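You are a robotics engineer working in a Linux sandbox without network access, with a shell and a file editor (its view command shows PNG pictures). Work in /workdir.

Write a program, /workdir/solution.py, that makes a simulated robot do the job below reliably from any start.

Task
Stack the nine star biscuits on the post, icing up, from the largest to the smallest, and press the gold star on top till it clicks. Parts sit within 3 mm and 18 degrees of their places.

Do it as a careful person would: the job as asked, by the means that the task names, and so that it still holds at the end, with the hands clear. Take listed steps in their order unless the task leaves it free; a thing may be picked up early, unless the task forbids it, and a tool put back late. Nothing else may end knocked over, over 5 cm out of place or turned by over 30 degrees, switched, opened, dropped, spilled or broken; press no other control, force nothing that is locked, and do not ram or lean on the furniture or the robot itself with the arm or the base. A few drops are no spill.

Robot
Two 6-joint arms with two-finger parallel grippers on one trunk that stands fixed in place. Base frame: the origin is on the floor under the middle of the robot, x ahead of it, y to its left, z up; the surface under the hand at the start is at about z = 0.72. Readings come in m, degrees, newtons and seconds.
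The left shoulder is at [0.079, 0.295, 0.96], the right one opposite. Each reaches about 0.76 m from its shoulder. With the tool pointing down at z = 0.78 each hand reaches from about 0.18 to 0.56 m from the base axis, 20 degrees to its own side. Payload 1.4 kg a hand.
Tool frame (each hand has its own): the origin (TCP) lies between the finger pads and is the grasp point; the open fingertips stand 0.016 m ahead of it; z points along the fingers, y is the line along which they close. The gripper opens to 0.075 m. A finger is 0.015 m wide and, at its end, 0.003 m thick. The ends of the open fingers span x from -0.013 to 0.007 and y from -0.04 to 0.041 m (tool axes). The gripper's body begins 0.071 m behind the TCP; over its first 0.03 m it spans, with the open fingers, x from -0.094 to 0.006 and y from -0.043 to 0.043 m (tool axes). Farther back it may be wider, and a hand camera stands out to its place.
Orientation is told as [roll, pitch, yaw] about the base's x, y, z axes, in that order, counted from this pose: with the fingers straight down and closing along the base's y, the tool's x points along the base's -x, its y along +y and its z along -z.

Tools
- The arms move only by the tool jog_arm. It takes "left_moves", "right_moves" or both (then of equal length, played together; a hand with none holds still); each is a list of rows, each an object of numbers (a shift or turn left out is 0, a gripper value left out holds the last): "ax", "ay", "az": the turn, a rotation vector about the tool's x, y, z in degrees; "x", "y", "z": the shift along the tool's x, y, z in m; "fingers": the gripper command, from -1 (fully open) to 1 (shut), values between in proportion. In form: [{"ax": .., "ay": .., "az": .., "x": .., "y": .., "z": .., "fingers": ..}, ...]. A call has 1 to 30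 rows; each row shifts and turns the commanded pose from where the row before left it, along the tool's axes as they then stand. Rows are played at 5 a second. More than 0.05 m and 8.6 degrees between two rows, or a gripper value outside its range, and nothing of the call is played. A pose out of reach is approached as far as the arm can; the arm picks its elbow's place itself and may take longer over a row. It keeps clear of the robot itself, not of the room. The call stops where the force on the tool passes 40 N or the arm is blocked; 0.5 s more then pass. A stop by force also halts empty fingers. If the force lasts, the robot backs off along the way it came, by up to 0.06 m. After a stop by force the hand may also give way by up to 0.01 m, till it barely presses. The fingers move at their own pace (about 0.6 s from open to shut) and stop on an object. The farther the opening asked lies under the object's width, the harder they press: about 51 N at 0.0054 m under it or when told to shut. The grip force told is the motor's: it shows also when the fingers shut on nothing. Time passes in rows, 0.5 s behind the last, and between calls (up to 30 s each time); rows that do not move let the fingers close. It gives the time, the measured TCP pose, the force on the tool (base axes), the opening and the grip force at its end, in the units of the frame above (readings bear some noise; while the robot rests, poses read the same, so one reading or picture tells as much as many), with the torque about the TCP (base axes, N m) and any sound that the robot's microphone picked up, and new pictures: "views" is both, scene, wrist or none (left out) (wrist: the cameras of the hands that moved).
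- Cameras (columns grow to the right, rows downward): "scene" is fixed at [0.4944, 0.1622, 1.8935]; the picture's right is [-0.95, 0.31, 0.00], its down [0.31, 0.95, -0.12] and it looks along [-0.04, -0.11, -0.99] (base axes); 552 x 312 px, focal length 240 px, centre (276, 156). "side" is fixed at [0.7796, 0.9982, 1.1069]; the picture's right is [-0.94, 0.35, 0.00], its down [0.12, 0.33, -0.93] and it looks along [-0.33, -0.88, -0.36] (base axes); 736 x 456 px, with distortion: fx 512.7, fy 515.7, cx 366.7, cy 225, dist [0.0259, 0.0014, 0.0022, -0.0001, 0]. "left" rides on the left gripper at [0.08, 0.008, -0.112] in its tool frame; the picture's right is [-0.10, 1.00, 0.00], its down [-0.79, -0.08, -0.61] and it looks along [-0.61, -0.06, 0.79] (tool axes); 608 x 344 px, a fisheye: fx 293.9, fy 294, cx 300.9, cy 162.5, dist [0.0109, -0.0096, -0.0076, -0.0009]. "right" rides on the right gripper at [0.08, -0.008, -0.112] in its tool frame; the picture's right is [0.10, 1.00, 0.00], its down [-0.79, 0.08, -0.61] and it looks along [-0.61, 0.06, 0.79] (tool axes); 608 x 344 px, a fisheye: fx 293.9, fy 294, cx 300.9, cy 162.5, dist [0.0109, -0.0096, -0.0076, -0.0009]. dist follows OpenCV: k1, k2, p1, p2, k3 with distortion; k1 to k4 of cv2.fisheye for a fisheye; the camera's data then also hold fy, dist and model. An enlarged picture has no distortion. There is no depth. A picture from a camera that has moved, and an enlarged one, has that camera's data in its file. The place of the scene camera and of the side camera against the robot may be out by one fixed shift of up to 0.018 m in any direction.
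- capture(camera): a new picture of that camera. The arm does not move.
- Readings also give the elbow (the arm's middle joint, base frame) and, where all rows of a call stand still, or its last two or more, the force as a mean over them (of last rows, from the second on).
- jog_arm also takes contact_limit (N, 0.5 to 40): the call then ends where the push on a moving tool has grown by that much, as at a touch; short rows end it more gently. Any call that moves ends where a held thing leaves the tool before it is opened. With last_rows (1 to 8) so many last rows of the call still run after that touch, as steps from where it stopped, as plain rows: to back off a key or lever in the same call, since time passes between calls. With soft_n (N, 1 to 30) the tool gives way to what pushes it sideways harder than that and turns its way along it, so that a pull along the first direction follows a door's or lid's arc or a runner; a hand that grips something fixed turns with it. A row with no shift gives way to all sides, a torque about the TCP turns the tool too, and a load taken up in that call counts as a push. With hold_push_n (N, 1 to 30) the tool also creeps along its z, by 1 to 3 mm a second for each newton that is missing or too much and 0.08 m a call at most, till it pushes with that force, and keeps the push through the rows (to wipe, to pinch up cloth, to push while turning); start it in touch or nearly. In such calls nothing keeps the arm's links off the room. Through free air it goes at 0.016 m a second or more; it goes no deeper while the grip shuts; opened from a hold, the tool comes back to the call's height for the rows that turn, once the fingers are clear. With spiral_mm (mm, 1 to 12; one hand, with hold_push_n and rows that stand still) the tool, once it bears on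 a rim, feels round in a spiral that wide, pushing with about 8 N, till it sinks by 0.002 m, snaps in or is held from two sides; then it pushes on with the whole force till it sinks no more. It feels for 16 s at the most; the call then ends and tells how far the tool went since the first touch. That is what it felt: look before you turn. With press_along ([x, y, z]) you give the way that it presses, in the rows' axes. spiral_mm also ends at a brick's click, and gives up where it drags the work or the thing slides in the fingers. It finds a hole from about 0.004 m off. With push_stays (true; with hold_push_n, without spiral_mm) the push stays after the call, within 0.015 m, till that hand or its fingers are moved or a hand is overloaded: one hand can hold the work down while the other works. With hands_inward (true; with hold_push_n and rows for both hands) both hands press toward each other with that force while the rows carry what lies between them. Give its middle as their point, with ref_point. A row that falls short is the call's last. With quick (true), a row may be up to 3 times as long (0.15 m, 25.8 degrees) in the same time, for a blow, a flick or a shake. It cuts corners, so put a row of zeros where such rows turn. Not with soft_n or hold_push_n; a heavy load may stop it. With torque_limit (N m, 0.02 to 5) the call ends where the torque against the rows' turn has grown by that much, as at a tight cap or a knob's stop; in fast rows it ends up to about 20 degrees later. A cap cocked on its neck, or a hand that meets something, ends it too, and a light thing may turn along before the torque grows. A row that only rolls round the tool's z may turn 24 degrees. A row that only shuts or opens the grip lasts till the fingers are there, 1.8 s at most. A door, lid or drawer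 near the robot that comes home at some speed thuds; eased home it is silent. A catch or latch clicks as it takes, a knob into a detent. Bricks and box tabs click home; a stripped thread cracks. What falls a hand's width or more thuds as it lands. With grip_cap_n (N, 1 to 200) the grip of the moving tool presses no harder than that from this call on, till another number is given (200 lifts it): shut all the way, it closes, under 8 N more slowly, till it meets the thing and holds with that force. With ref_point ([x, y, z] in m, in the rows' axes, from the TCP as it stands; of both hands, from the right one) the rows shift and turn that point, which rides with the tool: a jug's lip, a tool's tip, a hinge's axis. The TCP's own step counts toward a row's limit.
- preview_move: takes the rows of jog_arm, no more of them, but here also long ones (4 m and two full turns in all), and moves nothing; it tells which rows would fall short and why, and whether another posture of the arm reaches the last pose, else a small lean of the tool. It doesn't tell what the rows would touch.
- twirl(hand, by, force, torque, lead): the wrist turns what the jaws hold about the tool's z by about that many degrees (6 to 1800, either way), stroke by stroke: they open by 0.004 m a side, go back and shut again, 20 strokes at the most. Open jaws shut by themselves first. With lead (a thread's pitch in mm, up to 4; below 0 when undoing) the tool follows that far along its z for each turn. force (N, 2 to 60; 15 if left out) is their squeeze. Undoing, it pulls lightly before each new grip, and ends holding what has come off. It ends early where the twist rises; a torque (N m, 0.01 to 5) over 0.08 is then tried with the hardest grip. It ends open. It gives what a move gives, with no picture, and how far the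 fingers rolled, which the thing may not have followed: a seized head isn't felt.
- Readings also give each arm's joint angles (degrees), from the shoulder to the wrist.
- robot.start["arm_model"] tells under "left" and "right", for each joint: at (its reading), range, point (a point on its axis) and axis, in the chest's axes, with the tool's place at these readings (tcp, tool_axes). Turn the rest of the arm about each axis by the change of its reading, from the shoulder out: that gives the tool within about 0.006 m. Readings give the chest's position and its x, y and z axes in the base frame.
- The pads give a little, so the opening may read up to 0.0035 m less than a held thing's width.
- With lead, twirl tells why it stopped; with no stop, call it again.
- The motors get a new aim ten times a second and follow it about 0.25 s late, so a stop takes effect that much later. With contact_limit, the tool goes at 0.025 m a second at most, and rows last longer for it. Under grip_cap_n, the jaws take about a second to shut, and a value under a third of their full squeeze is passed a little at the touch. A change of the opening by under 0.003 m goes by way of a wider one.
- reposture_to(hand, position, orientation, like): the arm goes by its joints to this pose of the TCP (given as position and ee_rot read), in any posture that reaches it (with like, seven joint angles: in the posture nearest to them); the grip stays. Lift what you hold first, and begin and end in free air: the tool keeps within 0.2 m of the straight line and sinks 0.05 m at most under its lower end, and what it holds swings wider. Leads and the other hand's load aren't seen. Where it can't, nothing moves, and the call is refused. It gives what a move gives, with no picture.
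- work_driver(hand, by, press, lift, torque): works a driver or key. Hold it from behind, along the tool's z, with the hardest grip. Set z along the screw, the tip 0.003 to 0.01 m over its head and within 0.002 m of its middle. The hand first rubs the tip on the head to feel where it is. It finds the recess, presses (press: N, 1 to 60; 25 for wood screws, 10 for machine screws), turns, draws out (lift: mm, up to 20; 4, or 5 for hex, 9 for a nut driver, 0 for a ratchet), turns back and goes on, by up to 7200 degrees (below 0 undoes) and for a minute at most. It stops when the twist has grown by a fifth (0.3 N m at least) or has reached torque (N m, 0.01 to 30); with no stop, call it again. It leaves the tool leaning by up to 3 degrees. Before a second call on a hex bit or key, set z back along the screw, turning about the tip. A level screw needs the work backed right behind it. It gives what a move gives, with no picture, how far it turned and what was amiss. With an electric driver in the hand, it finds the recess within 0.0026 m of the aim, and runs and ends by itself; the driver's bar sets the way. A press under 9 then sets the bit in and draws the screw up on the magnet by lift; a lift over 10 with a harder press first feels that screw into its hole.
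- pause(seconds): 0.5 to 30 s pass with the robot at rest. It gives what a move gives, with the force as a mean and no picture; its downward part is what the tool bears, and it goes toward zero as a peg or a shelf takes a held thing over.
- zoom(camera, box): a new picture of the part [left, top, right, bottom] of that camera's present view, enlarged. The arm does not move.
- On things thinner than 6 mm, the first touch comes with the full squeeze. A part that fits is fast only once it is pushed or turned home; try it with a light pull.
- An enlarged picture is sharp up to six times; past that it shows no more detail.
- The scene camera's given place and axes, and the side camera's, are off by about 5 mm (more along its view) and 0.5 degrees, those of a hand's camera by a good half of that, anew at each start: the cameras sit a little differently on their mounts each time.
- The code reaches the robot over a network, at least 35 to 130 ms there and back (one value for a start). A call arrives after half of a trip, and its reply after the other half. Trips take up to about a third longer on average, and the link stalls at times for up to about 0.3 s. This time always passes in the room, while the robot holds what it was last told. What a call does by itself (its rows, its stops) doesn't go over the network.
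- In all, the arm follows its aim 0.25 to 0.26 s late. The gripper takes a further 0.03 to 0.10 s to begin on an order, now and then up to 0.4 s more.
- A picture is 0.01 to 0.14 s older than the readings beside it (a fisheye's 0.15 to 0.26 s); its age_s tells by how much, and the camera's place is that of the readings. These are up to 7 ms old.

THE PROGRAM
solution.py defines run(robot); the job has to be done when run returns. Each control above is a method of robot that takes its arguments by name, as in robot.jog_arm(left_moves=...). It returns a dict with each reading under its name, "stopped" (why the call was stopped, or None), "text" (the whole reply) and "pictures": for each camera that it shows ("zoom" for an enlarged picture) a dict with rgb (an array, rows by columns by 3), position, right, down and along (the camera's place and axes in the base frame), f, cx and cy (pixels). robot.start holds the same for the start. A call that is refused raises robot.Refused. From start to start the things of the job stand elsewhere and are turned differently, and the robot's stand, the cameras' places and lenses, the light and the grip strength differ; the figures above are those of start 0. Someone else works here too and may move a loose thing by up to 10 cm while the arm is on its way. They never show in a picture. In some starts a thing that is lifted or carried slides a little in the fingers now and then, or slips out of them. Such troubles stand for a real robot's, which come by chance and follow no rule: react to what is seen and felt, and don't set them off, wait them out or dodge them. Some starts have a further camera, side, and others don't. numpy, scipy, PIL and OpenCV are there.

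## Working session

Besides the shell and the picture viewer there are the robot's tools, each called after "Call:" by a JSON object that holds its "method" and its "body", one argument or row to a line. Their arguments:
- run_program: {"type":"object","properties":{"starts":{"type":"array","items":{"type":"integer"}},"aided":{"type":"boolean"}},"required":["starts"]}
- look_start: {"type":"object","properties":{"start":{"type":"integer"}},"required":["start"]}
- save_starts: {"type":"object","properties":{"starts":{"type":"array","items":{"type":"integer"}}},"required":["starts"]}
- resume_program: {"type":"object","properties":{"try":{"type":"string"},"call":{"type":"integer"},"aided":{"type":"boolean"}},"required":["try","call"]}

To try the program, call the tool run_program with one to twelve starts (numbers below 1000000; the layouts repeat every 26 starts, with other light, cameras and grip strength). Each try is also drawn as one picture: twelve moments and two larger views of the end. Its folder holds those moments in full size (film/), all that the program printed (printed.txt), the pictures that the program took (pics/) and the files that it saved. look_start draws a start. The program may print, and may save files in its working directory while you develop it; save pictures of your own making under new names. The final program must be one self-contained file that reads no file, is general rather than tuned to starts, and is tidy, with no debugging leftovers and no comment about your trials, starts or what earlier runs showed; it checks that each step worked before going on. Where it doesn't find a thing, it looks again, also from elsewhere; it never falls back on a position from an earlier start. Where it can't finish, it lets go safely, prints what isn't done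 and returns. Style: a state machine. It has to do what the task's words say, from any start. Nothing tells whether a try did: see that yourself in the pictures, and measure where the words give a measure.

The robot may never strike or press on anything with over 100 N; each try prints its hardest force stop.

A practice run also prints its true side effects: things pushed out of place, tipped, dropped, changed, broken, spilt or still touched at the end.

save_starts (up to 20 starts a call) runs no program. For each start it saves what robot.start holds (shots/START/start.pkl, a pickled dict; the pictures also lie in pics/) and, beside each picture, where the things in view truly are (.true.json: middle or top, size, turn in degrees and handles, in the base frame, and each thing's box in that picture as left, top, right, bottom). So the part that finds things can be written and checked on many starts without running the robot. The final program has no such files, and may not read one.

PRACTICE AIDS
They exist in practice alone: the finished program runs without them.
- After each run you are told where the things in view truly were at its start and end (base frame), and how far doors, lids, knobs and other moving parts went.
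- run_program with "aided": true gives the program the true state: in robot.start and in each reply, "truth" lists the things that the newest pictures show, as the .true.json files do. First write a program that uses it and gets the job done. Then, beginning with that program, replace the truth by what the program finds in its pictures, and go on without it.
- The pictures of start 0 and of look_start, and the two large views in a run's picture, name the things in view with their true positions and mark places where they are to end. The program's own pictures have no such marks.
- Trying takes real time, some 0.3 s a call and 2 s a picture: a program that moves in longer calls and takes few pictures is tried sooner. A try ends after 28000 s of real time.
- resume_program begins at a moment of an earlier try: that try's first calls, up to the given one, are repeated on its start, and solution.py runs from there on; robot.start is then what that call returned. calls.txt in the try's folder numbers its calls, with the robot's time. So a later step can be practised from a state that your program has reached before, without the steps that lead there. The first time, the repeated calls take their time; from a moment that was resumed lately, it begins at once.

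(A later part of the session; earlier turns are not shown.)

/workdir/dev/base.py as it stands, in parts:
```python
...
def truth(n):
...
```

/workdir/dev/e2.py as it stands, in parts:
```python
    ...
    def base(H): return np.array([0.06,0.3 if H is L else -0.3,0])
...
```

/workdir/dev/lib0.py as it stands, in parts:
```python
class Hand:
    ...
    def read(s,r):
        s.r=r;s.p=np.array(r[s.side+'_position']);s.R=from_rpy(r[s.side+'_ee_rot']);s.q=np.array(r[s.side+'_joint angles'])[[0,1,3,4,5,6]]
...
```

```bash
cd /workdir; ls src dev runs | head -100; wc -l src/*; nproc; free -g
```

```text
dev:
base.py
build.sh
cal.py
cal1.py
cal2.py
cal3.py
e1.py
e10.py
e11.py
e2.py
e3.py
e4.py
e5.py
e6.py
e7.py
e8.py
e9.py
geo1.py
kin.py
lib0.py
m.png
m1.png
m2.png
mont.py
showlog.py
summ.py

runs:
002_start1
004_start1
005_start1
006_start1
007_start1
008_start1
009_start1
010_start1
011_start1
012_start1
013_start1
014_start1
015_start1
016_start1
017_start1
018_start1

src:
a_head.py
b_parts.py
c_vision.py
d_arm.py
e_see.py
   97 src/a_head.py
   76 src/b_parts.py
  211 src/c_vision.py
  200 src/d_arm.py
   34 src/e_see.py
  618 total
2
               total        used        free      shared  buff/cache   available
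Mem:               3           0           3           0           0           3
Swap:              0           0           0
```

```bash
cd /workdir; cat src/a_head.py src/b_parts.py src/c_vision.py
```

```text
"""Stacks nine star biscuits on the hexagonal post and presses the gold star on top.

The overhead camera finds the parts. Every grasp and every fit is then guided by the hand's own
camera, which fits models of the parts to enlarged pictures, so that the errors of the arm's
readings drop out. `Job` is the state machine. Lengths are in metres, angles in degrees.
"""
import itertools

import cv2
import numpy as np
from scipy import ndimage
from scipy.spatial.transform import Rotation

UP = np.array([0.0, 0.0, 1.0])
TOOL_DOWN = np.diag([-1.0, 1.0, -1.0])


# ---------------------------------------------------------------- geometry

def spin(vector):
    """The rotation matrix of a rotation vector given in degrees."""
    return cv2.Rodrigues(np.radians(np.asarray(vector, float)))[0]


def turn_of(matrix):
    """The rotation vector of a matrix, in degrees."""
    return np.degrees(Rotation.from_matrix(matrix).as_rotvec())


def heading(azimuth):
    return np.array([np.cos(np.radians(azimuth)), np.sin(np.radians(azimuth)), 0.0])


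def azimuth_of(vector):
    return float(np.degrees(np.arctan2(vector[1], vector[0])))


def wrap(angle, period=360.0):
    return (angle + period / 2) % period - period / 2


def length(vector):
    return float(np.linalg.norm(vector))


def levelling(axis):
    """The least rotation that brings an axis upright."""
    normal = np.cross(axis, UP)
    return spin(normal / max(length(normal), 1e-12) * np.degrees(np.arctan2(length(normal), axis[2])))


class Pose:
    """A rigid placement; `a @ b` chains two of them."""

    def __init__(self, p=(0, 0, 0), rot=np.eye(3)):
        self.p, self.rot = np.array(p, float), np.array(rot, float)

    @staticmethod
    def flat(p, yaw=0.0):
        return Pose(p, spin(UP * yaw))

    def __matmul__(self, other):
        return Pose(self.rot @ other.p + self.p, self.rot @ other.rot)

    def __call__(self, points):
        return np.asarray(points) @ self.rot.T + self.p

    def inverse(self):
        return Pose(-self.rot.T @ self.p, self.rot.T)

    def shifted(self, shift):
        return Pose(self.p + shift, self.rot)

    def toward(self, other, part):
        return Pose(self.p + part * (other.p - self.p), spin(part * turn_of(other.rot @ self.rot.T)) @ self.rot)

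    def angle_to(self, other):
        return length(turn_of(other.rot @ self.rot.T))

    @property
    def yaw(self):
        return azimuth_of((levelling(self.rot[:, 2]) @ self.rot)[:, 0])

    @property
    def tilt(self):
        return float(np.degrees(np.arccos(np.clip(self.rot[2, 2], -1, 1))))


def ring(radius, z, count=24, start=0.0):
    angles = np.radians(start) + np.arange(count) * 2 * np.pi / count
    return np.c_[radius * np.cos(angles), radius * np.sin(angles), np.full(count, z)]


def lathe(profile, count=24):
    """The corners of a convex body of revolution from (radius, height) pairs."""
    return np.vstack([ring(radius, z, count) for radius, z in profile])


# ---------------------------------------------------------------- the parts

TABLE = 0.72
COUNT = 9
THICK = 0.012
ICING_HOLE = 0.0084


def tip_radius(rank):
    """From a biscuit's middle to its tips; rank 0 is the largest."""
    return 0.0579 - 0.00414 * rank


def icing_edges(rank):
    """The straight edges of the icing, clear of the pearls. A biscuit's frame lies in the middle of
    the icing with x toward a tip; the hole's corners point at tips and notches by turns."""
    tips = ring(0.05735 - 0.004155 * rank, 0.0, 6)
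    notches = ring(0.03075 - 0.002164 * rank, 0.0, 6, 30)
    hole = ring(ICING_HOLE / np.cos(np.pi / 6), 0.0, 6, hole_turn(rank))
    clear = 0.15 + 0.035 * rank
    edges = []
    for i in range(6):
        for start, end, low, high in ((tips[i], notches[i], clear, 0.92), (notches[i - 1], tips[i], 0.08, 1 - clear),
                                      (hole[i], hole[i - 1], 0.12, 0.88)):
            edges.append((start + low * (end - start), start + high * (end - start)))
    return edges


def hole_turn(rank):
    return 30.0 * (rank % 2)


def biscuit_shape(rank):
    """A biscuit's six points, each a convex piece."""
    radius = tip_radius(rank)
    notch = (0.56 * radius + 0.001) * heading(30)
    point = np.array([(0, 0), notch[:2], (radius - 0.0005, 0.0013), (radius - 0.0005, -0.0013), notch[:2] * (1, -1)])
    piece = np.vstack([np.c_[point, np.full(5, z)] for z in (0.0, -THICK)])
    return [Pose.flat((0, 0, 0), 60 * i)(piece) for i in range(6)]


def grip_width(rank):
    """Across the outer sides of two neighbouring points, which are all but parallel."""
    return tip_radius(rank) + 0.0015


# The stand's frame lies on the table with x toward a corner of the post.
BASE_RADIUS, BASE_TOP, POST_RADIUS, POST_SHOULDER, POST_TOP = 0.056, 0.0165, 0.0069, 0.1232, 0.14
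BASE_SHAPE = [lathe([(BASE_RADIUS, 0.002), (BASE_RADIUS, 0.0124), (0.0546, 0.0156), (0.0514, 0.017)], 64)]


def post_shape(foot):
    """The part of the post above a height: shaft with taper, and pin."""
    return [np.vstack([ring(POST_RADIUS, min(foot, POST_SHOULDER), 6), ring(POST_RADIUS, POST_SHOULDER, 6), ring(0.0032, 0.13, 6)]),
            lathe([(0.0032, 0.13), (0.0032, 0.138), (0.002, POST_TOP)], 16)]


def stack_top(count):
    """The height over the table of the stack with so many biscuits on it."""
    return BASE_TOP + count * THICK


# The gold star's frame lies under its socket with x along the plate.
STAR_MIDDLE, STAR_HEIGHT, STAR_THICK = 0.0258, 0.0456, 0.008


def gold_star_shape():
    pieces = [lathe([(0.011, 0.0), (0.011, 0.0031), (0.0075, 0.0051)], 32), lathe([(0.0075, 0.001), (0.0075, 0.0164)])]
    point = np.array([(0, 0), (0.0062, 0.0086), (0.0006, 0.0198), (-0.0006, 0.0198), (-0.0062, 0.0086)])
    piece = np.vstack([np.c_[point[:, 0], np.full(5, y), point[:, 1]] for y in (-STAR_THICK / 2, STAR_THICK / 2)])
    return pieces + [Pose(UP * STAR_MIDDLE, spin((0, 72 * i, 0)))(piece) for i in range(5)]


STAR_SHAPE = gold_star_shape()


# ---------------------------------------------------------------- pictures

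class View:
    """A picture with its camera; `pose` has the axes right, down and along."""

    def __init__(self, picture, pose=None):
        self.rgb = picture["rgb"]
        self.pose = pose or Pose(picture["position"], Rotation.from_matrix(
            np.column_stack([picture[axis] for axis in ("right", "down", "along")])).as_matrix())
        self.f, self.centre = picture["f"], np.array([picture["cx"], picture["cy"]])
        self.fisheye = picture["dist"] if picture.get("model") == "fisheye" else None
        self.size = np.array(self.rgb.shape[1::-1])
        self._colours = None

    def project(self, points):
        local = (np.atleast_2d(points) - self.pose.p) @ self.pose.rot
        if self.fisheye is None:
            return local[:, :2] / np.maximum(local[:, 2:], 1e-3) * self.f + self.centre
        off = np.maximum(np.hypot(local[:, 0], local[:, 1]), 1e-9)
        angle = np.arctan2(off, local[:, 2])
        bent = angle * np.polyval([*self.fisheye[::-1], 1.0], np.minimum(angle, 1.2) ** 2)
        return local[:, :2] * (bent / off)[:, None] * self.f + self.centre

    def rays(self, pixels):
        """Directions through pixels of a picture without distortion."""
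        pixels = np.atleast_2d(pixels)
        return np.c_[(pixels - self.centre) / self.f, np.ones(len(pixels))] @ self.pose.rot.T

    def on_level(self, pixels, z):
        rays = self.rays(pixels)
        return self.pose.p + rays * ((z - self.pose.p[2]) / np.minimum(rays[:, 2:], -1e-3))

    def scale_at(self, point):
        """Pixels to the metre at a point."""
        return self.f / max((point - self.pose.p) @ self.pose.rot[:, 2], 1e-3)

    def contains(self, pixels, margin=0):
        return np.all((pixels >= margin) & (pixels <= self.size - margin), axis=-1)

    @property
    def colours(self):
        if self._colours is None:
            self._colours = Colours(self.rgb)
        return self._colours


class Colours:
    """Maps of a picture that are above zero where a material shows, whatever the light's tint."""

    def __init__(self, rgb):
        self.smooth = cv2.GaussianBlur(rgb.astype(np.float32), (0, 0), 0.8)
        logs = np.log(self.smooth + 8)
        red, blue = logs[..., 0] - logs[..., 1], logs[..., 2] - logs[..., 1]
        self.light = self.smooth.mean(axis=2)
        grey = (np.abs(red - 0.05) < 0.2) & (np.abs(blue + 0.05) < 0.22) & (self.light > 50)
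        if grey.mean() > 0.03:
            red, blue = red - np.median(red[grey]), blue - np.median(blue[grey])
        self.red_ratio, self.blue_ratio = red, blue
        self.green = -0.22 - red
        self.red = np.minimum(red + blue - 0.1, red - 0.12)
        self.baked = np.minimum(np.minimum(red - blue - 0.3, 0.25 * red - blue - 0.2), np.minimum(2 * red, -2 * blue - 0.2))
        self.gold = np.minimum(red - blue - 0.35, 3 * red)


def sample(image, pixels):
    """Bilinear values of an image at an array (rows, columns, 2) of pixel places."""
    pixels = (pixels - 0.5).astype(np.float32)
    return cv2.remap(image, pixels[..., 0], pixels[..., 1], cv2.INTER_LINEAR, borderMode=cv2.BORDER_REPLICATE)


def blobs(mask, least):
    """The pixel places of each connected patch of at least so many pixels."""
    labels, _ = ndimage.label(mask)
    for number, box in enumerate(ndimage.find_objects(labels), 1):
        rows, columns = np.nonzero(labels[box] == number)
        if len(rows) >= least:
            yield np.c_[columns + box[1].start, rows + box[0].start] + 0.5


# ---------------------------------------------------------------- fitting models to pictures

def hulls_of(view, pose, pieces):
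    """Each convex piece's outline in the picture: its corners and their pixels."""
    outlines = []
    for corners in pieces:
        pixels = view.project(pose(corners))
        order = cv2.convexHull(pixels.astype(np.float32), returnPoints=False)[:, 0]
        outlines.append((corners[order], pixels[order]))
    return outlines


def normals_of(steps):
    return np.c_[steps[:, 1], -steps[:, 0]] / np.maximum(np.hypot(steps[:, 0], steps[:, 1]), 1e-9)[:, None]


def covered(pixels, hulls, margin):
    """Which pixels lie in one of the convex outlines, each grown by a margin."""
    inside = np.zeros(len(pixels), bool)
    for _, corners in hulls:
        normals = normals_of(np.roll(corners, -1, axis=0) - corners)
        inside |= (pixels @ normals.T - (corners * normals).sum(axis=1)).max(axis=1) < margin
    return inside


def silhouette(pieces, count=400):
    """The outline of a body made of convex pieces, as `fit` takes it."""
    def outline(view, pose):
        hulls = hulls_of(view, pose, pieces)
        steps = [np.roll(pixels, -1, axis=0) - pixels for _, pixels in hulls]
        pitch = max(2.0, sum(np.hypot(*step.T).sum() for step in steps) / count / 1.5)
        points, normals = [], []
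        for index, ((corners, _), step) in enumerate(zip(hulls, steps)):
            run = np.r_[0, np.cumsum(np.hypot(*step.T))]
            places = np.arange(pitch / 2, run[-1], pitch)
            edge = np.searchsorted(run, places) - 1
            part = ((places - run[edge]) / (run[edge + 1] - run[edge]))[:, None]
            on_edge = corners[edge] * (1 - part) + np.roll(corners, -1, axis=0)[edge] * part
            normal = normals_of(step[edge])
            free = ~covered(view.project(pose(on_edge)) + 2 * normal, hulls[:index] + hulls[index + 1:], 0.5)
            points.append(on_edge[free])
            normals.append(normal[free])
        return np.vstack(points), np.vstack(normals)
    return outline


def flat_outline(edges, per_edge=20):
    """The outline of straight edges (start, end) of a face that lies to their left, seen from above."""
    part = np.linspace(0, 1, per_edge)[None, :, None]
    starts, ends = np.array(edges)[:, :1], np.array(edges)[:, 1:]
    points = (starts * (1 - part) + ends * part).reshape(-1, 3)
    ahead = points + np.repeat(ends[:, 0] - starts[:, 0], per_edge, axis=0) * 0.01

    def outline(view, pose):
        return points, normals_of(view.project(pose(points)) - view.project(pose(ahead)))
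    return outline


def edge_offsets(field, pixels, normals, reach):
    """How far out along each normal the nearest fall of the field through zero lies (nan: none)."""
    places = np.arange(-reach - 4, reach + 4.1, 0.5)
    values = sample(field, pixels[:, None] + places[None, :, None] * normals[:, None])
    falls = (values[:, :-1] > 0) & (values[:, 1:] <= 0) & (np.abs(places[:-1]) <= reach)
    nearest = np.where(falls, np.abs(places[:-1] + 0.25), np.inf).argmin(axis=1)
    rows = np.arange(len(pixels))
    high, low = values[rows, nearest], values[rows, nearest + 1]
    offsets = places[nearest] + 0.5 * high / np.maximum(high - low, 1e-6)
    return np.where(falls[rows, nearest], offsets, np.nan)


def sharpened(view, pixels, normals, offsets):
    """Moves the offsets to where the colour is half way between the two sides."""
    places = np.arange(-2.5, 2.6, 0.5)
    known = np.nan_to_num(offsets)
    colours = sample(view.colours.smooth, pixels[:, None] + (known[:, None] + places)[..., None] * normals[:, None])
    change = colours[:, -1] - colours[:, 0]
    slope = np.maximum((np.diff(colours, axis=1) * change[:, None]).sum(axis=2), 0) ** 2
    return offsets + slope @ (places[:-1] + 0.25) / np.maximum(slope.sum(axis=1), 1e-9)


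class Fit:
    """A fitted pose, the share of the outline in view that met an edge, and the count of such points."""

    def __init__(self, pose, share=0.0, points=0, scatter=np.inf):
        self.pose, self.share, self.points, self.scatter = pose, share, points, scatter


def fit(view, parts, guess, sway, reaches, hidden=(), prior=None):
    """Fits a model's outlines to the edges in a picture.

    parts: (outline, field) pairs. sway: how far the pose may lie from the prior (the guess if
    none is given): three lengths, then three angles. reaches: how many pixels to search in each
    round. hidden: convex outlines of what stands in front.
    """
    pose, prior, bias = guess, prior or guess, 0.0
    stiffness = 1 / np.r_[sway[:3], np.radians(sway[3:]), 0.3] ** 2
    result = Fit(guess)
    for reach in reaches:
        points, normals, targets, in_view = [], [], [], 0
        for outline, field in parts:
            corners, normal = outline(view, pose)
            pixels = view.project(pose(corners))
            seen = view.contains(pixels, 4) & ~covered(pixels, hidden, 4)
            if not seen.any():
                continue
            corners, normal, pixels = corners[seen], normal[seen], pixels[seen]
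            offsets = sharpened(view, pixels, normal, edge_offsets(field, pixels, normal, reach))
            found = np.isfinite(offsets)
            in_view += len(found)
            points.append(corners[found])
            normals.append(normal[found])
            targets.append(((pixels * normal).sum(axis=1) + offsets)[found])
        if sum(map(len, points)) < 12:
            return Fit(pose)
        points, normals, targets = np.vstack(points), np.vstack(normals), np.concatenate(targets)
        for width in np.maximum(0.5, reach * np.array([0.6, 0.35, 0.2, 0.12])):
            placed = pose(points)
            pixels = view.project(placed)
            errors = targets - bias - (pixels * normals).sum(axis=1)
            slopes = np.column_stack([((view.project(placed + 1e-5 * axis) - pixels) * normals).sum(axis=1) / 1e-5
                                      for axis in np.eye(3)])
            slopes = np.c_[slopes, np.cross(placed - pose.p, slopes), np.ones(len(errors))]
            weights = 1 / (1 + (errors / width) ** 2) ** 2 / max(width, 1.0) ** 2
            strayed = np.r_[pose.p - prior.p, np.radians(turn_of(pose.rot @ prior.rot.T)), bias]
            step = np.linalg.solve(slopes.T @ (slopes * weights[:, None]) + np.diag(stiffness),
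                                   slopes.T @ (errors * weights) - stiffness * strayed)
            pose, bias = Pose(pose.p + step[:3], spin(np.degrees(step[3:6])) @ pose.rot), bias + step[6]
        close = np.abs(errors) < 1.2
        result = Fit(pose, close.sum() / in_view, int(close.sum()), float(np.median(np.abs(errors))))
    return result
```

```bash
cd /workdir; cat src/d_arm.py src/e_see.py; cat dev/e11.py; cat dev/base.py dev/build.sh
```

```text
# ---------------------------------------------------------------- the arms

FULL_OPENING = 0.075
FINGERTIP = np.array([0.0068, 0.0, 0.016])
FINGERTIP_SPREAD = 0.0034


class Trouble(Exception):
    """A step did not work."""


def hand_pose(fingertips, azimuth, lean):
    """The tool's pose with its fingertips at a place, leaning forward from straight down."""
    rot = spin(UP * azimuth) @ spin((0, -lean, 0)) @ TOOL_DOWN
    return Pose(fingertips - rot @ FINGERTIP, rot)


def finger_shape(opening):
    """The two fingers as convex pieces in the tool's frame."""
    blade = np.array([(0.007, 0, 0.016), (-0.004, 0, 0.016), (0.007, 0.003, 0.016), (-0.004, 0.003, 0.016),
                      (0.007, 0, -0.045), (-0.06, 0, -0.04), (0.007, 0.022, -0.045), (-0.06, 0.022, -0.04)])
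    return [(blade + (0, opening / 2, 0)) * (1, sign, 1) for sign in (1, -1)]


class Chain:
    """An arm's joints, from the robot's own model of it."""

    def __init__(self, start, side):
        model = start["arm_model"][side]
        chest = Pose(start["chest position"], np.array(start["chest axes"]).T)
        self.used = [i for i, axis in enumerate(model["axis"]) if np.any(axis)]
        self.zero = np.array(model["at"])[self.used]
        self.low, self.high = np.array(model["range"])[self.used].T
        self.points = chest(np.array(model["point"])[self.used])
        axes = np.array(model["axis"])[self.used] @ chest.rot.T
        self.axes = axes / np.linalg.norm(axes, axis=1)[:, None]
        self.tool = chest @ Pose(model["tcp"], Rotation.from_matrix(np.array(model["tool_axes"]).T).as_matrix())
        self.shoulder = self.points[0]
        upper, fore = self.points[2] - self.points[1], self.points[3] - self.points[2]
        self.straight = self.zero[2] - np.degrees(np.arctan2(np.cross(upper, fore) @ self.axes[2], upper @ fore))

    def forward(self, joints):
        """The tool's pose, and each joint's point and axis."""
        rot, shift, points, axes = np.eye(3), np.zeros(3), [], []
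        for point, axis, angle in zip(self.points, self.axes, joints - self.zero):
            points.append(rot @ point + shift)
            axes.append(rot @ axis)
            rot = rot @ spin(axis * angle)
            shift = points[-1] - rot @ point
        return Pose(shift, rot) @ self.tool, np.array(points), np.array(axes)

    def solve(self, pose, joints=None):
        """The joint angles that give a pose with the elbow up, or None."""
        if joints is None:
            joints = np.array([0.0, 30.0, 90.0, 20.0, 90.0, 0.0])
            swing = azimuth_of(pose.p - self.shoulder) - azimuth_of(self.points[3] - self.shoulder)
            joints[0] = self.zero[0] + wrap(swing) * self.axes[0, 2]
        low = np.maximum(self.low + 2, [-180, -180, self.straight + 6, -180, 15, -180])
        high = np.minimum(self.high - 2, [180, 180, 180, 180, 165, 180])
        for _ in range(25):
            now, points, axes = self.forward(joints)
            error = np.r_[pose.p - now.p, 0.2 * cv2.Rodrigues(pose.rot @ now.rot.T)[0][:, 0]]
            if np.abs(error).max() < 1e-4:
                return joints
            slopes = np.vstack([np.cross(axes, now.p - points).T, 0.2 * axes.T])
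            step = np.degrees(np.linalg.solve(slopes.T @ slopes + 1e-5 * np.eye(6), slopes.T @ error))
            joints = np.clip(joints + step * min(1.0, 30 / np.abs(step).max()), low, high)
        return None

    def strain(self, joints):
        """A cost that grows as joints near their ends and the elbow straightens."""
        room = np.minimum(joints - self.low, self.high - joints)
        return float((np.maximum(0, 1 - room / 20) ** 2).sum() + max(0, (self.straight + 45 - joints[2]) / 25) ** 2
                     + ((joints[4] - 90) / 60) ** 2)


class Arm:
    """One arm. `pose` is the tool's pose as read, turned by the error that its camera last showed."""

    def __init__(self, robot, side):
        self.robot, self.side = robot, side
        self.sign = 1 if side == "left" else -1
        self.chain = Chain(robot.start, side)
        self.skew = np.eye(3)
        self.sounds = ""
        self.note(robot.start)
        self.aim = self.reading
        self.lens = robot.start["pictures"][side]
        self.mount = self.reading.inverse() @ View(self.lens).pose

    def note(self, reply):
        def value(name):
            return np.array(reply[f"{self.side}_{name}"], float)
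        self.reading = Pose(value("position"), Rotation.from_euler("xyz", value("ee_rot"), degrees=True).as_matrix() @ TOOL_DOWN)
        self.joints = value("joint angles")[self.chain.used]
        self.force = value("mean force" if f"{self.side}_mean force" in reply else "wrist_force")
        self.opening = float(value("opening"))
        self.sounds += " ".join(line for line in reply["text"].lower().splitlines() if "click" in line)
        self.reply = reply

    @property
    def pose(self):
        return Pose(self.reading.p, self.skew @ self.reading.rot)

    def as_read(self, pose):
        return Pose(pose.p, self.skew.T @ pose.rot)

    def solve(self, pose, joints=None):
        return self.chain.solve(self.as_read(pose), joints)

    def play(self, rows, **options):
        """Plays rows; tells why they stopped, if they did."""
        for first in range(0, len(rows), 30):
            reply = self.robot.jog_arm(**{f"{self.side}_moves": rows[first:first + 30]}, **options)
            self.note(reply)
            if reply["stopped"]:
                self.aim = self.reading
                return reply["stopped"]
        return None

    def follow(self, aims, rest=1, **options):
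        """Leads the commanded pose through poses that are given as they would be read."""
        rows = []
        for aim in aims:
            start = self.aim
            count = int(max(length(aim.p - start.p) / 0.045, start.angle_to(aim) / 8)) + 1
            for index in range(1, count + 1):
                between = start.toward(aim, index / count)
                step = self.aim.inverse() @ between
                rows.append(dict(zip(("x", "y", "z", "ax", "ay", "az"), map(float, (*step.p, *turn_of(step.rot))))))
                self.aim = between
        return self.play(rows + [{} for _ in range(rest)], **options)

    def slide(self, goal, speed=0.1, rest=1, lead=(0, 0, 0), **options):
        """Goes straight to a pose; `lead` is added to the command to make up for the arm's lag."""
        goal = self.as_read(goal).shifted(lead)
        count = int(max(length(goal.p - self.aim.p) / speed, self.aim.angle_to(goal) / 30) * 5) + 1
        return self.follow([self.aim.toward(goal, (i + 1) / count) for i in range(count)], rest, **options)

    def settle(self, goal, within=0.001, tries=4, **options):
        """Closes the gap that friction leaves between the tool and a pose near by."""
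        for _ in range(tries):
            gap = goal.p - self.reading.p
            if length(gap) < within and self.pose.angle_to(goal) < 0.8:
                break
            twist = self.as_read(goal).rot @ self.reading.rot.T
            if self.follow([Pose(self.aim.p + gap, twist @ self.aim.rot)], **options):
                break

    def set_opening(self, opening, **options):
        fingers = float(np.clip(1 - 2 * opening / FULL_OPENING, -1, 1))
        return self.play([{"fingers": fingers}, {}], **options)

    def look(self, point, radius):
        """An enlarged picture of a ball round a point, from the hand's camera."""
        camera = self.pose @ self.mount
        wide = View(self.lens, camera)
        half = max(45.0, wide.f * np.arctan(radius / length(point - camera.p)))
        middle = np.clip(wide.project(point)[0], 12, wide.size - 12)
        halves = np.minimum(half, np.minimum(middle, wide.size - middle))
        box = np.round(np.r_[middle - halves, middle + halves]).astype(int).tolist()
        return View(self.robot.zoom(camera=self.side, box=box)["pictures"]["zoom"], camera)

    def fingers_in(self, view):
        return hulls_of(view, self.pose, finger_shape(self.opening))

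    def level_by(self, seen, yaw=None):
        """Takes a thing that is known to stand level as the measure of the tool's turn; gives its pose anew."""
        in_tool = self.pose.inverse() @ seen
        twist = levelling(seen.rot[:, 2])
        if yaw is not None:
            twist = spin(UP * wrap(yaw - seen.yaw, 60)) @ twist
        self.skew = twist @ self.skew
        return self.pose @ in_tool

    def calibrate(self):
        """Finds where the camera truly sits on the hand, from the fingertips in its picture."""
        view = self.look(self.pose(FINGERTIP), 0.06)
        light = view.colours.light
        rays = []
        for sign in (1, -1):
            expected = view.project(self.pose(FINGERTIP + (0, sign * (self.opening + FINGERTIP_SPREAD) / 2, 0)))[0]
            left, top = np.maximum(np.round(expected - 50).astype(int), 0)
            patch = light[top:top + 130, left:left + 100]
            dark, bright = np.percentile(patch[-25:], 5), np.median(patch[:15])
            finger = [blob for blob in blobs(patch < (dark + bright) / 2, 200) if blob[:, 1].max() > len(patch) - 1]
            if len(finger) != 1 or finger[0][:, 1].min() < 2 or bright < 1.8 * dark:
                return False
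            highest = finger[0][:, 1].min()
            tip = finger[0][finger[0][:, 1] < highest + 3, 0].mean() + left, highest + top - 0.5
            rays.append(view.rays(tip)[0] @ self.pose.rot)
        rays = [ray / ray[2] for ray in rays]
        depth = (self.opening + FINGERTIP_SPREAD) / (rays[0][1] - rays[1][1])
        place = FINGERTIP - depth * (rays[0] + rays[1]) / 2
        if length(place - self.mount.p) > 0.015:
            return False
        self.mount = Pose(place, self.mount.rot)
        return True


# ---------------------------------------------------------------- finding the parts

COARSE, FINE = (24, 16, 10, 6, 4, 3), (10, 6, 4, 3)


def star_moments(view, pixels, z):
    """Middle, yaw and area of a star-shaped patch of a picture that lies level at a height."""
    points = view.on_level(pixels, z)
    depths = (points - view.pose.p) @ view.pose.rot[:, 2]
    areas = depths ** 3 / (view.f ** 2 * abs(view.pose.p[2] - z))
    middle = np.average(points, axis=0, weights=areas)
    around = (points - middle)[:, :2] @ [1, 1j]
    sixfold = np.sum(areas * around ** 6 / (np.abs(around) ** 3 + 1e-12))
    return middle, np.degrees(np.angle(sixfold)) / 6, areas.sum()


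def fit_icing(view, rank, guess, reaches=COARSE, hidden=(), sway=(0.02, 0.02, 0.02, 8, 8, 10)):
    return fit(view, [(flat_outline(icing_edges(rank)), view.colours.green)], guess, sway, reaches, hidden)


def find_biscuit(view, rank, guess, hidden=()):
    """The biscuit of a rank, icing up, at or near a guess; None if it isn't there."""
    best = fit_icing(view, rank, guess, hidden=hidden)
    if best.share < 0.85:
        expected = view.project(guess.p)[0]
        patches = sorted(blobs(view.colours.green > 0, 400), key=lambda pixels: length(pixels.mean(axis=0) - expected))
        for pixels in patches[:3]:
            middle, yaw, _ = star_moments(view, pixels, guess.p[2])
            for turn in (wrap(yaw - guess.yaw, 60), 0.0):
                other = fit_icing(view, rank, Pose(middle, spin(UP * turn) @ guess.rot), (40, *COARSE), hidden)
                best = max(best, other, key=lambda result: result.share)
    return best if best.share > 0.7 and best.points > 120 else None


np.set_printoptions(precision=1,suppress=True,linewidth=200)
def see(a,k,bis):
    v=a.look(bis.p,0.07);f=find_biscuit(v,k,bis,a.fingers_in(v));return a.level_by(f.pose)
def rel(a,b):
    d=a.inverse()@b;return f'{d.p*1000} {turn_of(d.rot)}'
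def stack(robot,a,k,b,S,lean=40,depth=0.005):
    bis=Pose.flat([*b['centre'][:2],b['foot_top_z'][1]],b['yaw'])
    want=azimuth_of(bis.p-a.chain.shoulder)
    a.slide(hand_pose(bis.p*[1,1,0]+UP*0.9-0.02*heading(want),want,35),0.2,0);a.set_opening(0)
    a.slide(hand_pose(bis.p+UP*0.04-0.02*heading(want),want,30),0.1,2)
    L=np.radians(lean);bis=see(a,k,bis);off=hole_turn(k);d=depth*(1/np.tan(L)-np.tan(L))/2
    def az(): return bis.yaw+off+60*round((want-bis.yaw-off)/60)
    g=hand_pose(bis.p-d*heading(az())+UP*0.010,az(),lean);a.slide(g,0.1);a.settle(g);bis=see(a,k,bis)
    g=hand_pose(bis.p-d*heading(az())-UP*depth,az(),lean);a.slide(g,0.03,lead=a.aim.p-a.reading.p);a.settle(g,0.0008,4)
    a.set_opening(0.014);bis=see(a,k,bis);held=a.pose.inverse()@Pose(bis.p,spin(UP*(az()-bis.yaw-off))@bis.rot)
    a.slide(a.pose.shifted(UP*0.03),0.05,0);a.slide(Pose(a.pose.p*[1,1,0]+UP*0.91,a.pose.rot),0.15,0)
    paz=-30*a.sign;stand=Pose.flat(S,30)
    def over(z): return Pose.flat(stand.p+UP*z,paz-off)@held.inverse()
    g=over(POST_TOP+THICK+0.03).shifted(-0.07*heading(paz));a.slide(g,0.15,2)
    for i in range(2):
        v=a.look(stand(UP*0.1),0.1);hid=a.fingers_in(v)
        f=find_biscuit(v,k,a.pose@held,hid);print(k,'held',a.opening,rel(a.pose@held,f.pose));held=a.pose.inverse()@f.pose
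        hid+=hulls_of(v,f.pose,biscuit_shape(k))
        f=fit(v,[(silhouette(post_shape(stack_top(k)+0.01)),v.colours.baked)],stand,[.01]*3+[1,1,1],(60,40,*COARSE),hid)
        old=stand;stand=Pose.flat(f.pose(UP*0.13)-UP*0.13,30);print('   stand',round(f.share,2),f.points,(stand.p-old.p)*1000)
        g=over(POST_TOP+THICK+(0.03 if i==0 else 0.006));a.slide(g,0.06,1,lead=a.aim.p-a.reading.p);a.settle(g)
    g=over(POST_TOP+0.005);a.slide(g,0.02,1,lead=a.aim.p-a.reading.p);a.settle(g,tries=2)
    robot.zoom(camera='side',box=[230,120,390,270]);a.look(stand(UP*0.12),0.06)
    a.set_opening(0.002);h=a.reply.get('heard');a.play([{},{}]);print('   released',a.opening,h,a.reply.get('heard'))
    robot.zoom(camera='side',box=[230,120,390,270])
    a.slide(a.pose.shifted(UP*0.03-0.04*heading(paz)),0.1,0)
    a.slide(hand_pose(np.array([0.35,0.33*a.sign,0.92]),0,35),0.2,0)
def run(robot):
    T=robot.start['truth'];B=sorted([t for t in T if 'iced' in t['name']],key=lambda t:-max(t['size'][:2]))
    S=np.array([t for t in T if 'stand' in t['name']][0]['centre'])*[1,1,0]+UP*0.72
    L,R=Arm(robot,'left'),Arm(robot,'right')
    for a in (L,R):
        a.slide(hand_pose(np.array([0.50,0.3*a.sign,0.95]),0,55),0.2,2);m=a.mount.p;a.calibrate()
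    for a,k in ((R,0),(L,1),(L,2),(R,3)): stack(robot,a,k,B[k],S)
import glob,pickle,json,sys,time
for f in sorted(glob.glob('/workdir/src/[a-z]_*.py')): exec(compile(open(f).read(),f,'exec'))
from PIL import Image
np.set_printoptions(precision=1,suppress=True,linewidth=220)
def start(n): return pickle.load(open(f'/workdir/shots/{n}/start.pkl','rb'))
def truth(n):
    T={}
    for f in glob.glob(f'/workdir/shots/{n}/pics/*.true.json'):
        d=json.load(open(f));d=d if isinstance(d,list) else d['things']
        for t in d: T[(t['name'],tuple(t['centre']))]=t
    T=list(T.values())
    B=sorted([t for t in T if 'iced' in t['name']],key=lambda t:-max(t['size'][:2]))
    one=lambda s:([t for t in T if s in t['name']]+[None])[0]
    return B,one('stand'),one('finial'),[t for t in T if 'sheet' in t['name']]
#!/bin/bash
# build.sh [extra files]: joins the sources (and any dev extras) into solution.py
cd /workdir; cat src/[a-z]_*.py "$@" > solution.py; python3 -c "import ast;ast.parse(open('/workdir/solution.py').read())"
```

View /workdir/runs/018_start1/film.png

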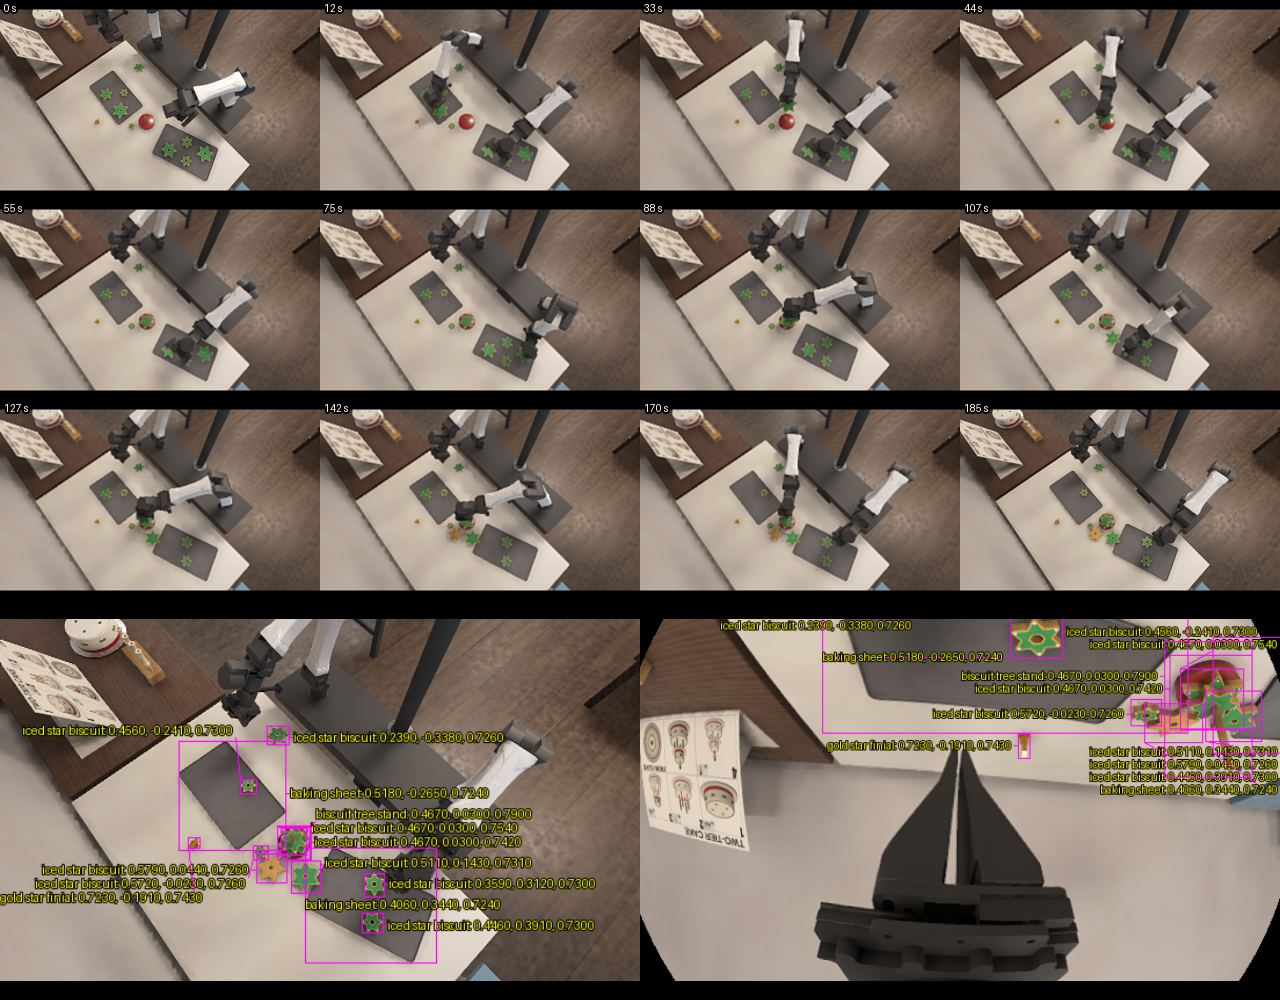

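```bash
cd /workdir; cat runs/018_start1/printed.txt | head -60; ls runs/018_start1/pics | grep png | tr '\n' ' '; tail -5 runs/018_start1/calls.txt | cut -c1-300; ls shots/1/pics; cat dev/mont.py; cat dev/cal.py | head -60
```

```text
0 held 0.0068 [-0.1 -0.  -0.1] [-0.2  0.   0.1]
   stand 0.9 138 [ 0.9 10.1 -8.4]
0 held 0.0068 [ 0.2  0.  -0.2] [-0.2 -0.1  0.2]
   stand 0.96 299 [-0.3 -6.8  9.6]
   released 0.0056 thud None
1 held 0.0068 [ 0.4  0.2 -0.3] [ 0.1 -0.  -0.1]
   stand 0.06 13 [-1.7  3.3 -0. ]
1 held 0.0069 [ 0.4  0.2 -0.2] [ 0.1  0.  -0.1]
   stand 0.07 24 [-21.7  13.3   6. ]
   released 0.002 None None
2 held 0.007 [-0.2  0.  -0. ] [ 0.2 -0.1 -0.2]
   stand 0.13 13 [ 5.6 -4.9  8.7]
2 held 0.0072 [ 0.3  0.  -0.2] [ 0.2 -0.1 -0.2]
   stand 0.08 16 [11.6 -7.   3.5]
   released 0.002 None None
3 held 0.007 [ 0.2  0.1 -0.2] [-0.1 -0.3  0.3]
   stand 0.78 140 [ -2.5  10.8 -10.2]
3 held 0.007 [ 0.3  0.2 -0.2] [-0.2 -0.2  0.2]
   stand 0.73 198 [-0.5 -6.9 14.1]
   released 0.002 None None
000_left.png 000_right.png 000_scene.png 000_side.png 002_zoom.png 005_zoom.png 010_zoom.png 017_zoom.png 023_zoom.png 028_zoom.png 035_zoom.png 045_zoom.png 046_zoom.png 050_zoom.png 058_zoom.png 061_zoom.png 070_zoom.png 075_zoom.png 078_zoom.png 089_zoom.png 090_zoom.png 093_zoom.png 100_zoom.png 104_zoom.png 111_zoom.png 115_zoom.png 122_zoom.png 132_zoom.png 133_zoom.png 137_zoom.png 144_zoom.png 147_zoom.png 151_zoom.png 155_zoom.png 160_zoom.png 167_zoom.png 168_zoom.png 172_zoom.png 145 179.8 s jog_arm
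146 180.8 s jog_arm
147 180.9 s zoom
148 182.2 s jog_arm
149 184.6 s jog_arm
000_left.json
000_left.png
000_left.true.json
000_right.json
000_right.png
000_right.true.json
000_scene.json
000_scene.png
000_scene.true.json
000_side.json
000_side.png
000_side.true.json
import cv2,sys,numpy as np
def mont(files,cols,out,scale=1,labels=None):
    ims=[cv2.imread(f) if isinstance(f,str) else f for f in files]
    h=max(i.shape[0] for i in ims); w=max(i.shape[1] for i in ims)
    rows=(len(ims)+cols-1)//cols
    M=np.zeros((rows*h,cols*w,3),np.uint8)
    for k,i in enumerate(ims):
        i=i.copy()
        if labels: cv2.putText(i,str(labels[k]),(3,14),0,0.5,(0,255,255),1)
        M[k//cols*h:k//cols*h+i.shape[0],k%cols*w:k%cols*w+i.shape[1]]=i
    if scale!=1: M=cv2.resize(M,None,fx=scale,fy=scale,interpolation=cv2.INTER_AREA if scale<1 else cv2.INTER_CUBIC)
    cv2.imwrite(out,M)
if __name__=='__main__':
    import os
    mont(sys.argv[4:],int(sys.argv[2]),sys.argv[1],float(sys.argv[3]),[os.path.basename(f)[:-4] for f in sys.argv[4:]])
import pickle,sys
exec(''.join(open(f'/workdir/src/{n}.py').read() for n in('a_head','b_parts','c_vision')))
from mont import mont
np.set_printoptions(precision=2,suppress=True,linewidth=200)
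def draw(view,items,s=1):
    im=cv2.resize(view.rgb[...,::-1],None,fx=s,fy=s,interpolation=cv2.INTER_CUBIC)
    for o,pose,col in items:
        P,N=o(view,pose);u=view.project(pose(P))*s
        for a in u: cv2.circle(im,(int(a[0]),int(a[1])),0 if s==1 else 1,col,-1)
    return im
```

```bash
cd /workdir; P=runs/018_start1/pics; python3 dev/mont.py dev/m.png 4 0.62 $P/028_zoom.png $P/035_zoom.png $P/046_zoom.png $P/075_zoom.png $P/078_zoom.png $P/090_zoom.png $P/115_zoom.png $P/122_zoom.png $P/133_zoom.png $P/155_zoom.png $P/160_zoom.png $P/168_zoom.png; cat $P/028_zoom.json; cat > /tmp/t.py <<'E'
exec(open('/workdir/dev/base.py').read())
for n in range(26):
    B,S,F,sh=truth(n)
    d=lambda t:min(np.hypot(t['centre'][0]-0.06,t['centre'][1]-s*0.3) for s in(1,-1))
    far=[(round((0.0579*2-max(b['size'][:2]))/0.00828),b['centre'],round(d(b),3),round(b['yaw'])) for b in B if d(b)>0.66]
    print(n,len(B),'F',F and (F['centre'][:2],round(d(F),3),round(F['yaw'])),far)
E
python3 /tmp/t.py
```

```text
{"position": [0.2911, -0.0805, 0.9474], "right": [-0.5464, 0.8336, -0.081], "down": [0.1567, 0.1967, 0.9679], "along": [0.8228, 0.5162, -0.2381], "f": 676.0, "cx": 294.3, "cy": 547.4, "age_s": 0.233}0 9 F ([0.645, -0.346], np.float64(0.587), -88) []
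1 9 F ([0.723, -0.191], np.float64(0.672), -172) []
2 9 F ([0.535, -0.448], np.float64(0.498), -31) [(3, [0.767, -0.49, 0.726], np.float64(0.732), -10)]
3 9 F ([0.684, -0.49], np.float64(0.652), 171) [(5, [0.674, 0.022, 0.726], np.float64(0.674), 40)]
4 9 F ([0.669, -0.365], np.float64(0.612), -8) []
5 9 F ([0.737, -0.005], np.float64(0.738), -18) []
6 9 F ([0.759, -0.331], np.float64(0.7), -136) []
7 9 F ([0.661, -0.244], np.float64(0.604), 75) []
8 9 F ([0.381, -0.144], np.float64(0.357), 87) []
9 9 F ([0.774, -0.402], np.float64(0.721), 5) [(3, [0.73, -0.252, 0.726], np.float64(0.672), 148)]
10 9 F ([0.295, -0.1], np.float64(0.309), 66) [(0, [0.688, 0.025, 0.726], np.float64(0.686), -24), (6, [0.759, 0.224, 0.726], np.float64(0.703), -147)]
11 9 F ([0.559, -0.413], np.float64(0.512), 136) []
12 9 F ([0.347, -0.194], np.float64(0.306), -155) [(3, [0.723, -0.325, 0.726], np.float64(0.663), 44)]
13 9 F ([0.73, -0.307], np.float64(0.67), -41) []
14 9 F ([0.583, -0.051], np.float64(0.579), -151) [(0, [0.695, 0.019, 0.726], np.float64(0.694), -79), (6, [0.768, 0.367, 0.726], np.float64(0.711), -1)]
15 9 F ([0.661, -0.53], np.float64(0.644), 18) [(8, [0.768, 0.206, 0.726], np.float64(0.714), -8)]
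16 9 F ([0.744, -0.233], np.float64(0.687), -105) [(2, [0.655, -0.004, 0.726], np.float64(0.665), -114)]
17 9 F ([0.524, -0.448], np.float64(0.487), -178) []
18 9 F ([0.308, -0.124], np.float64(0.304), 170) []
19 9 F ([0.282, -0.218], np.float64(0.237), -54) [(6, [0.782, 0.309, 0.726], np.float64(0.722), -120)]
20 9 F ([0.625, -0.379], np.float64(0.57), 21) []
21 9 F ([0.449, -0.33], np.float64(0.39), -17) []
22 9 F ([0.317, -0.236], np.float64(0.265), -132) []
23 9 F ([0.681, -0.275], np.float64(0.622), 128) []
24 9 F ([0.605, -0.438], np.float64(0.562), -39) []
25 9 F ([0.548, -0.46], np.float64(0.514), -36) [(0, [0.689, 0.036, 0.726], np.float64(0.682), -57)]
```

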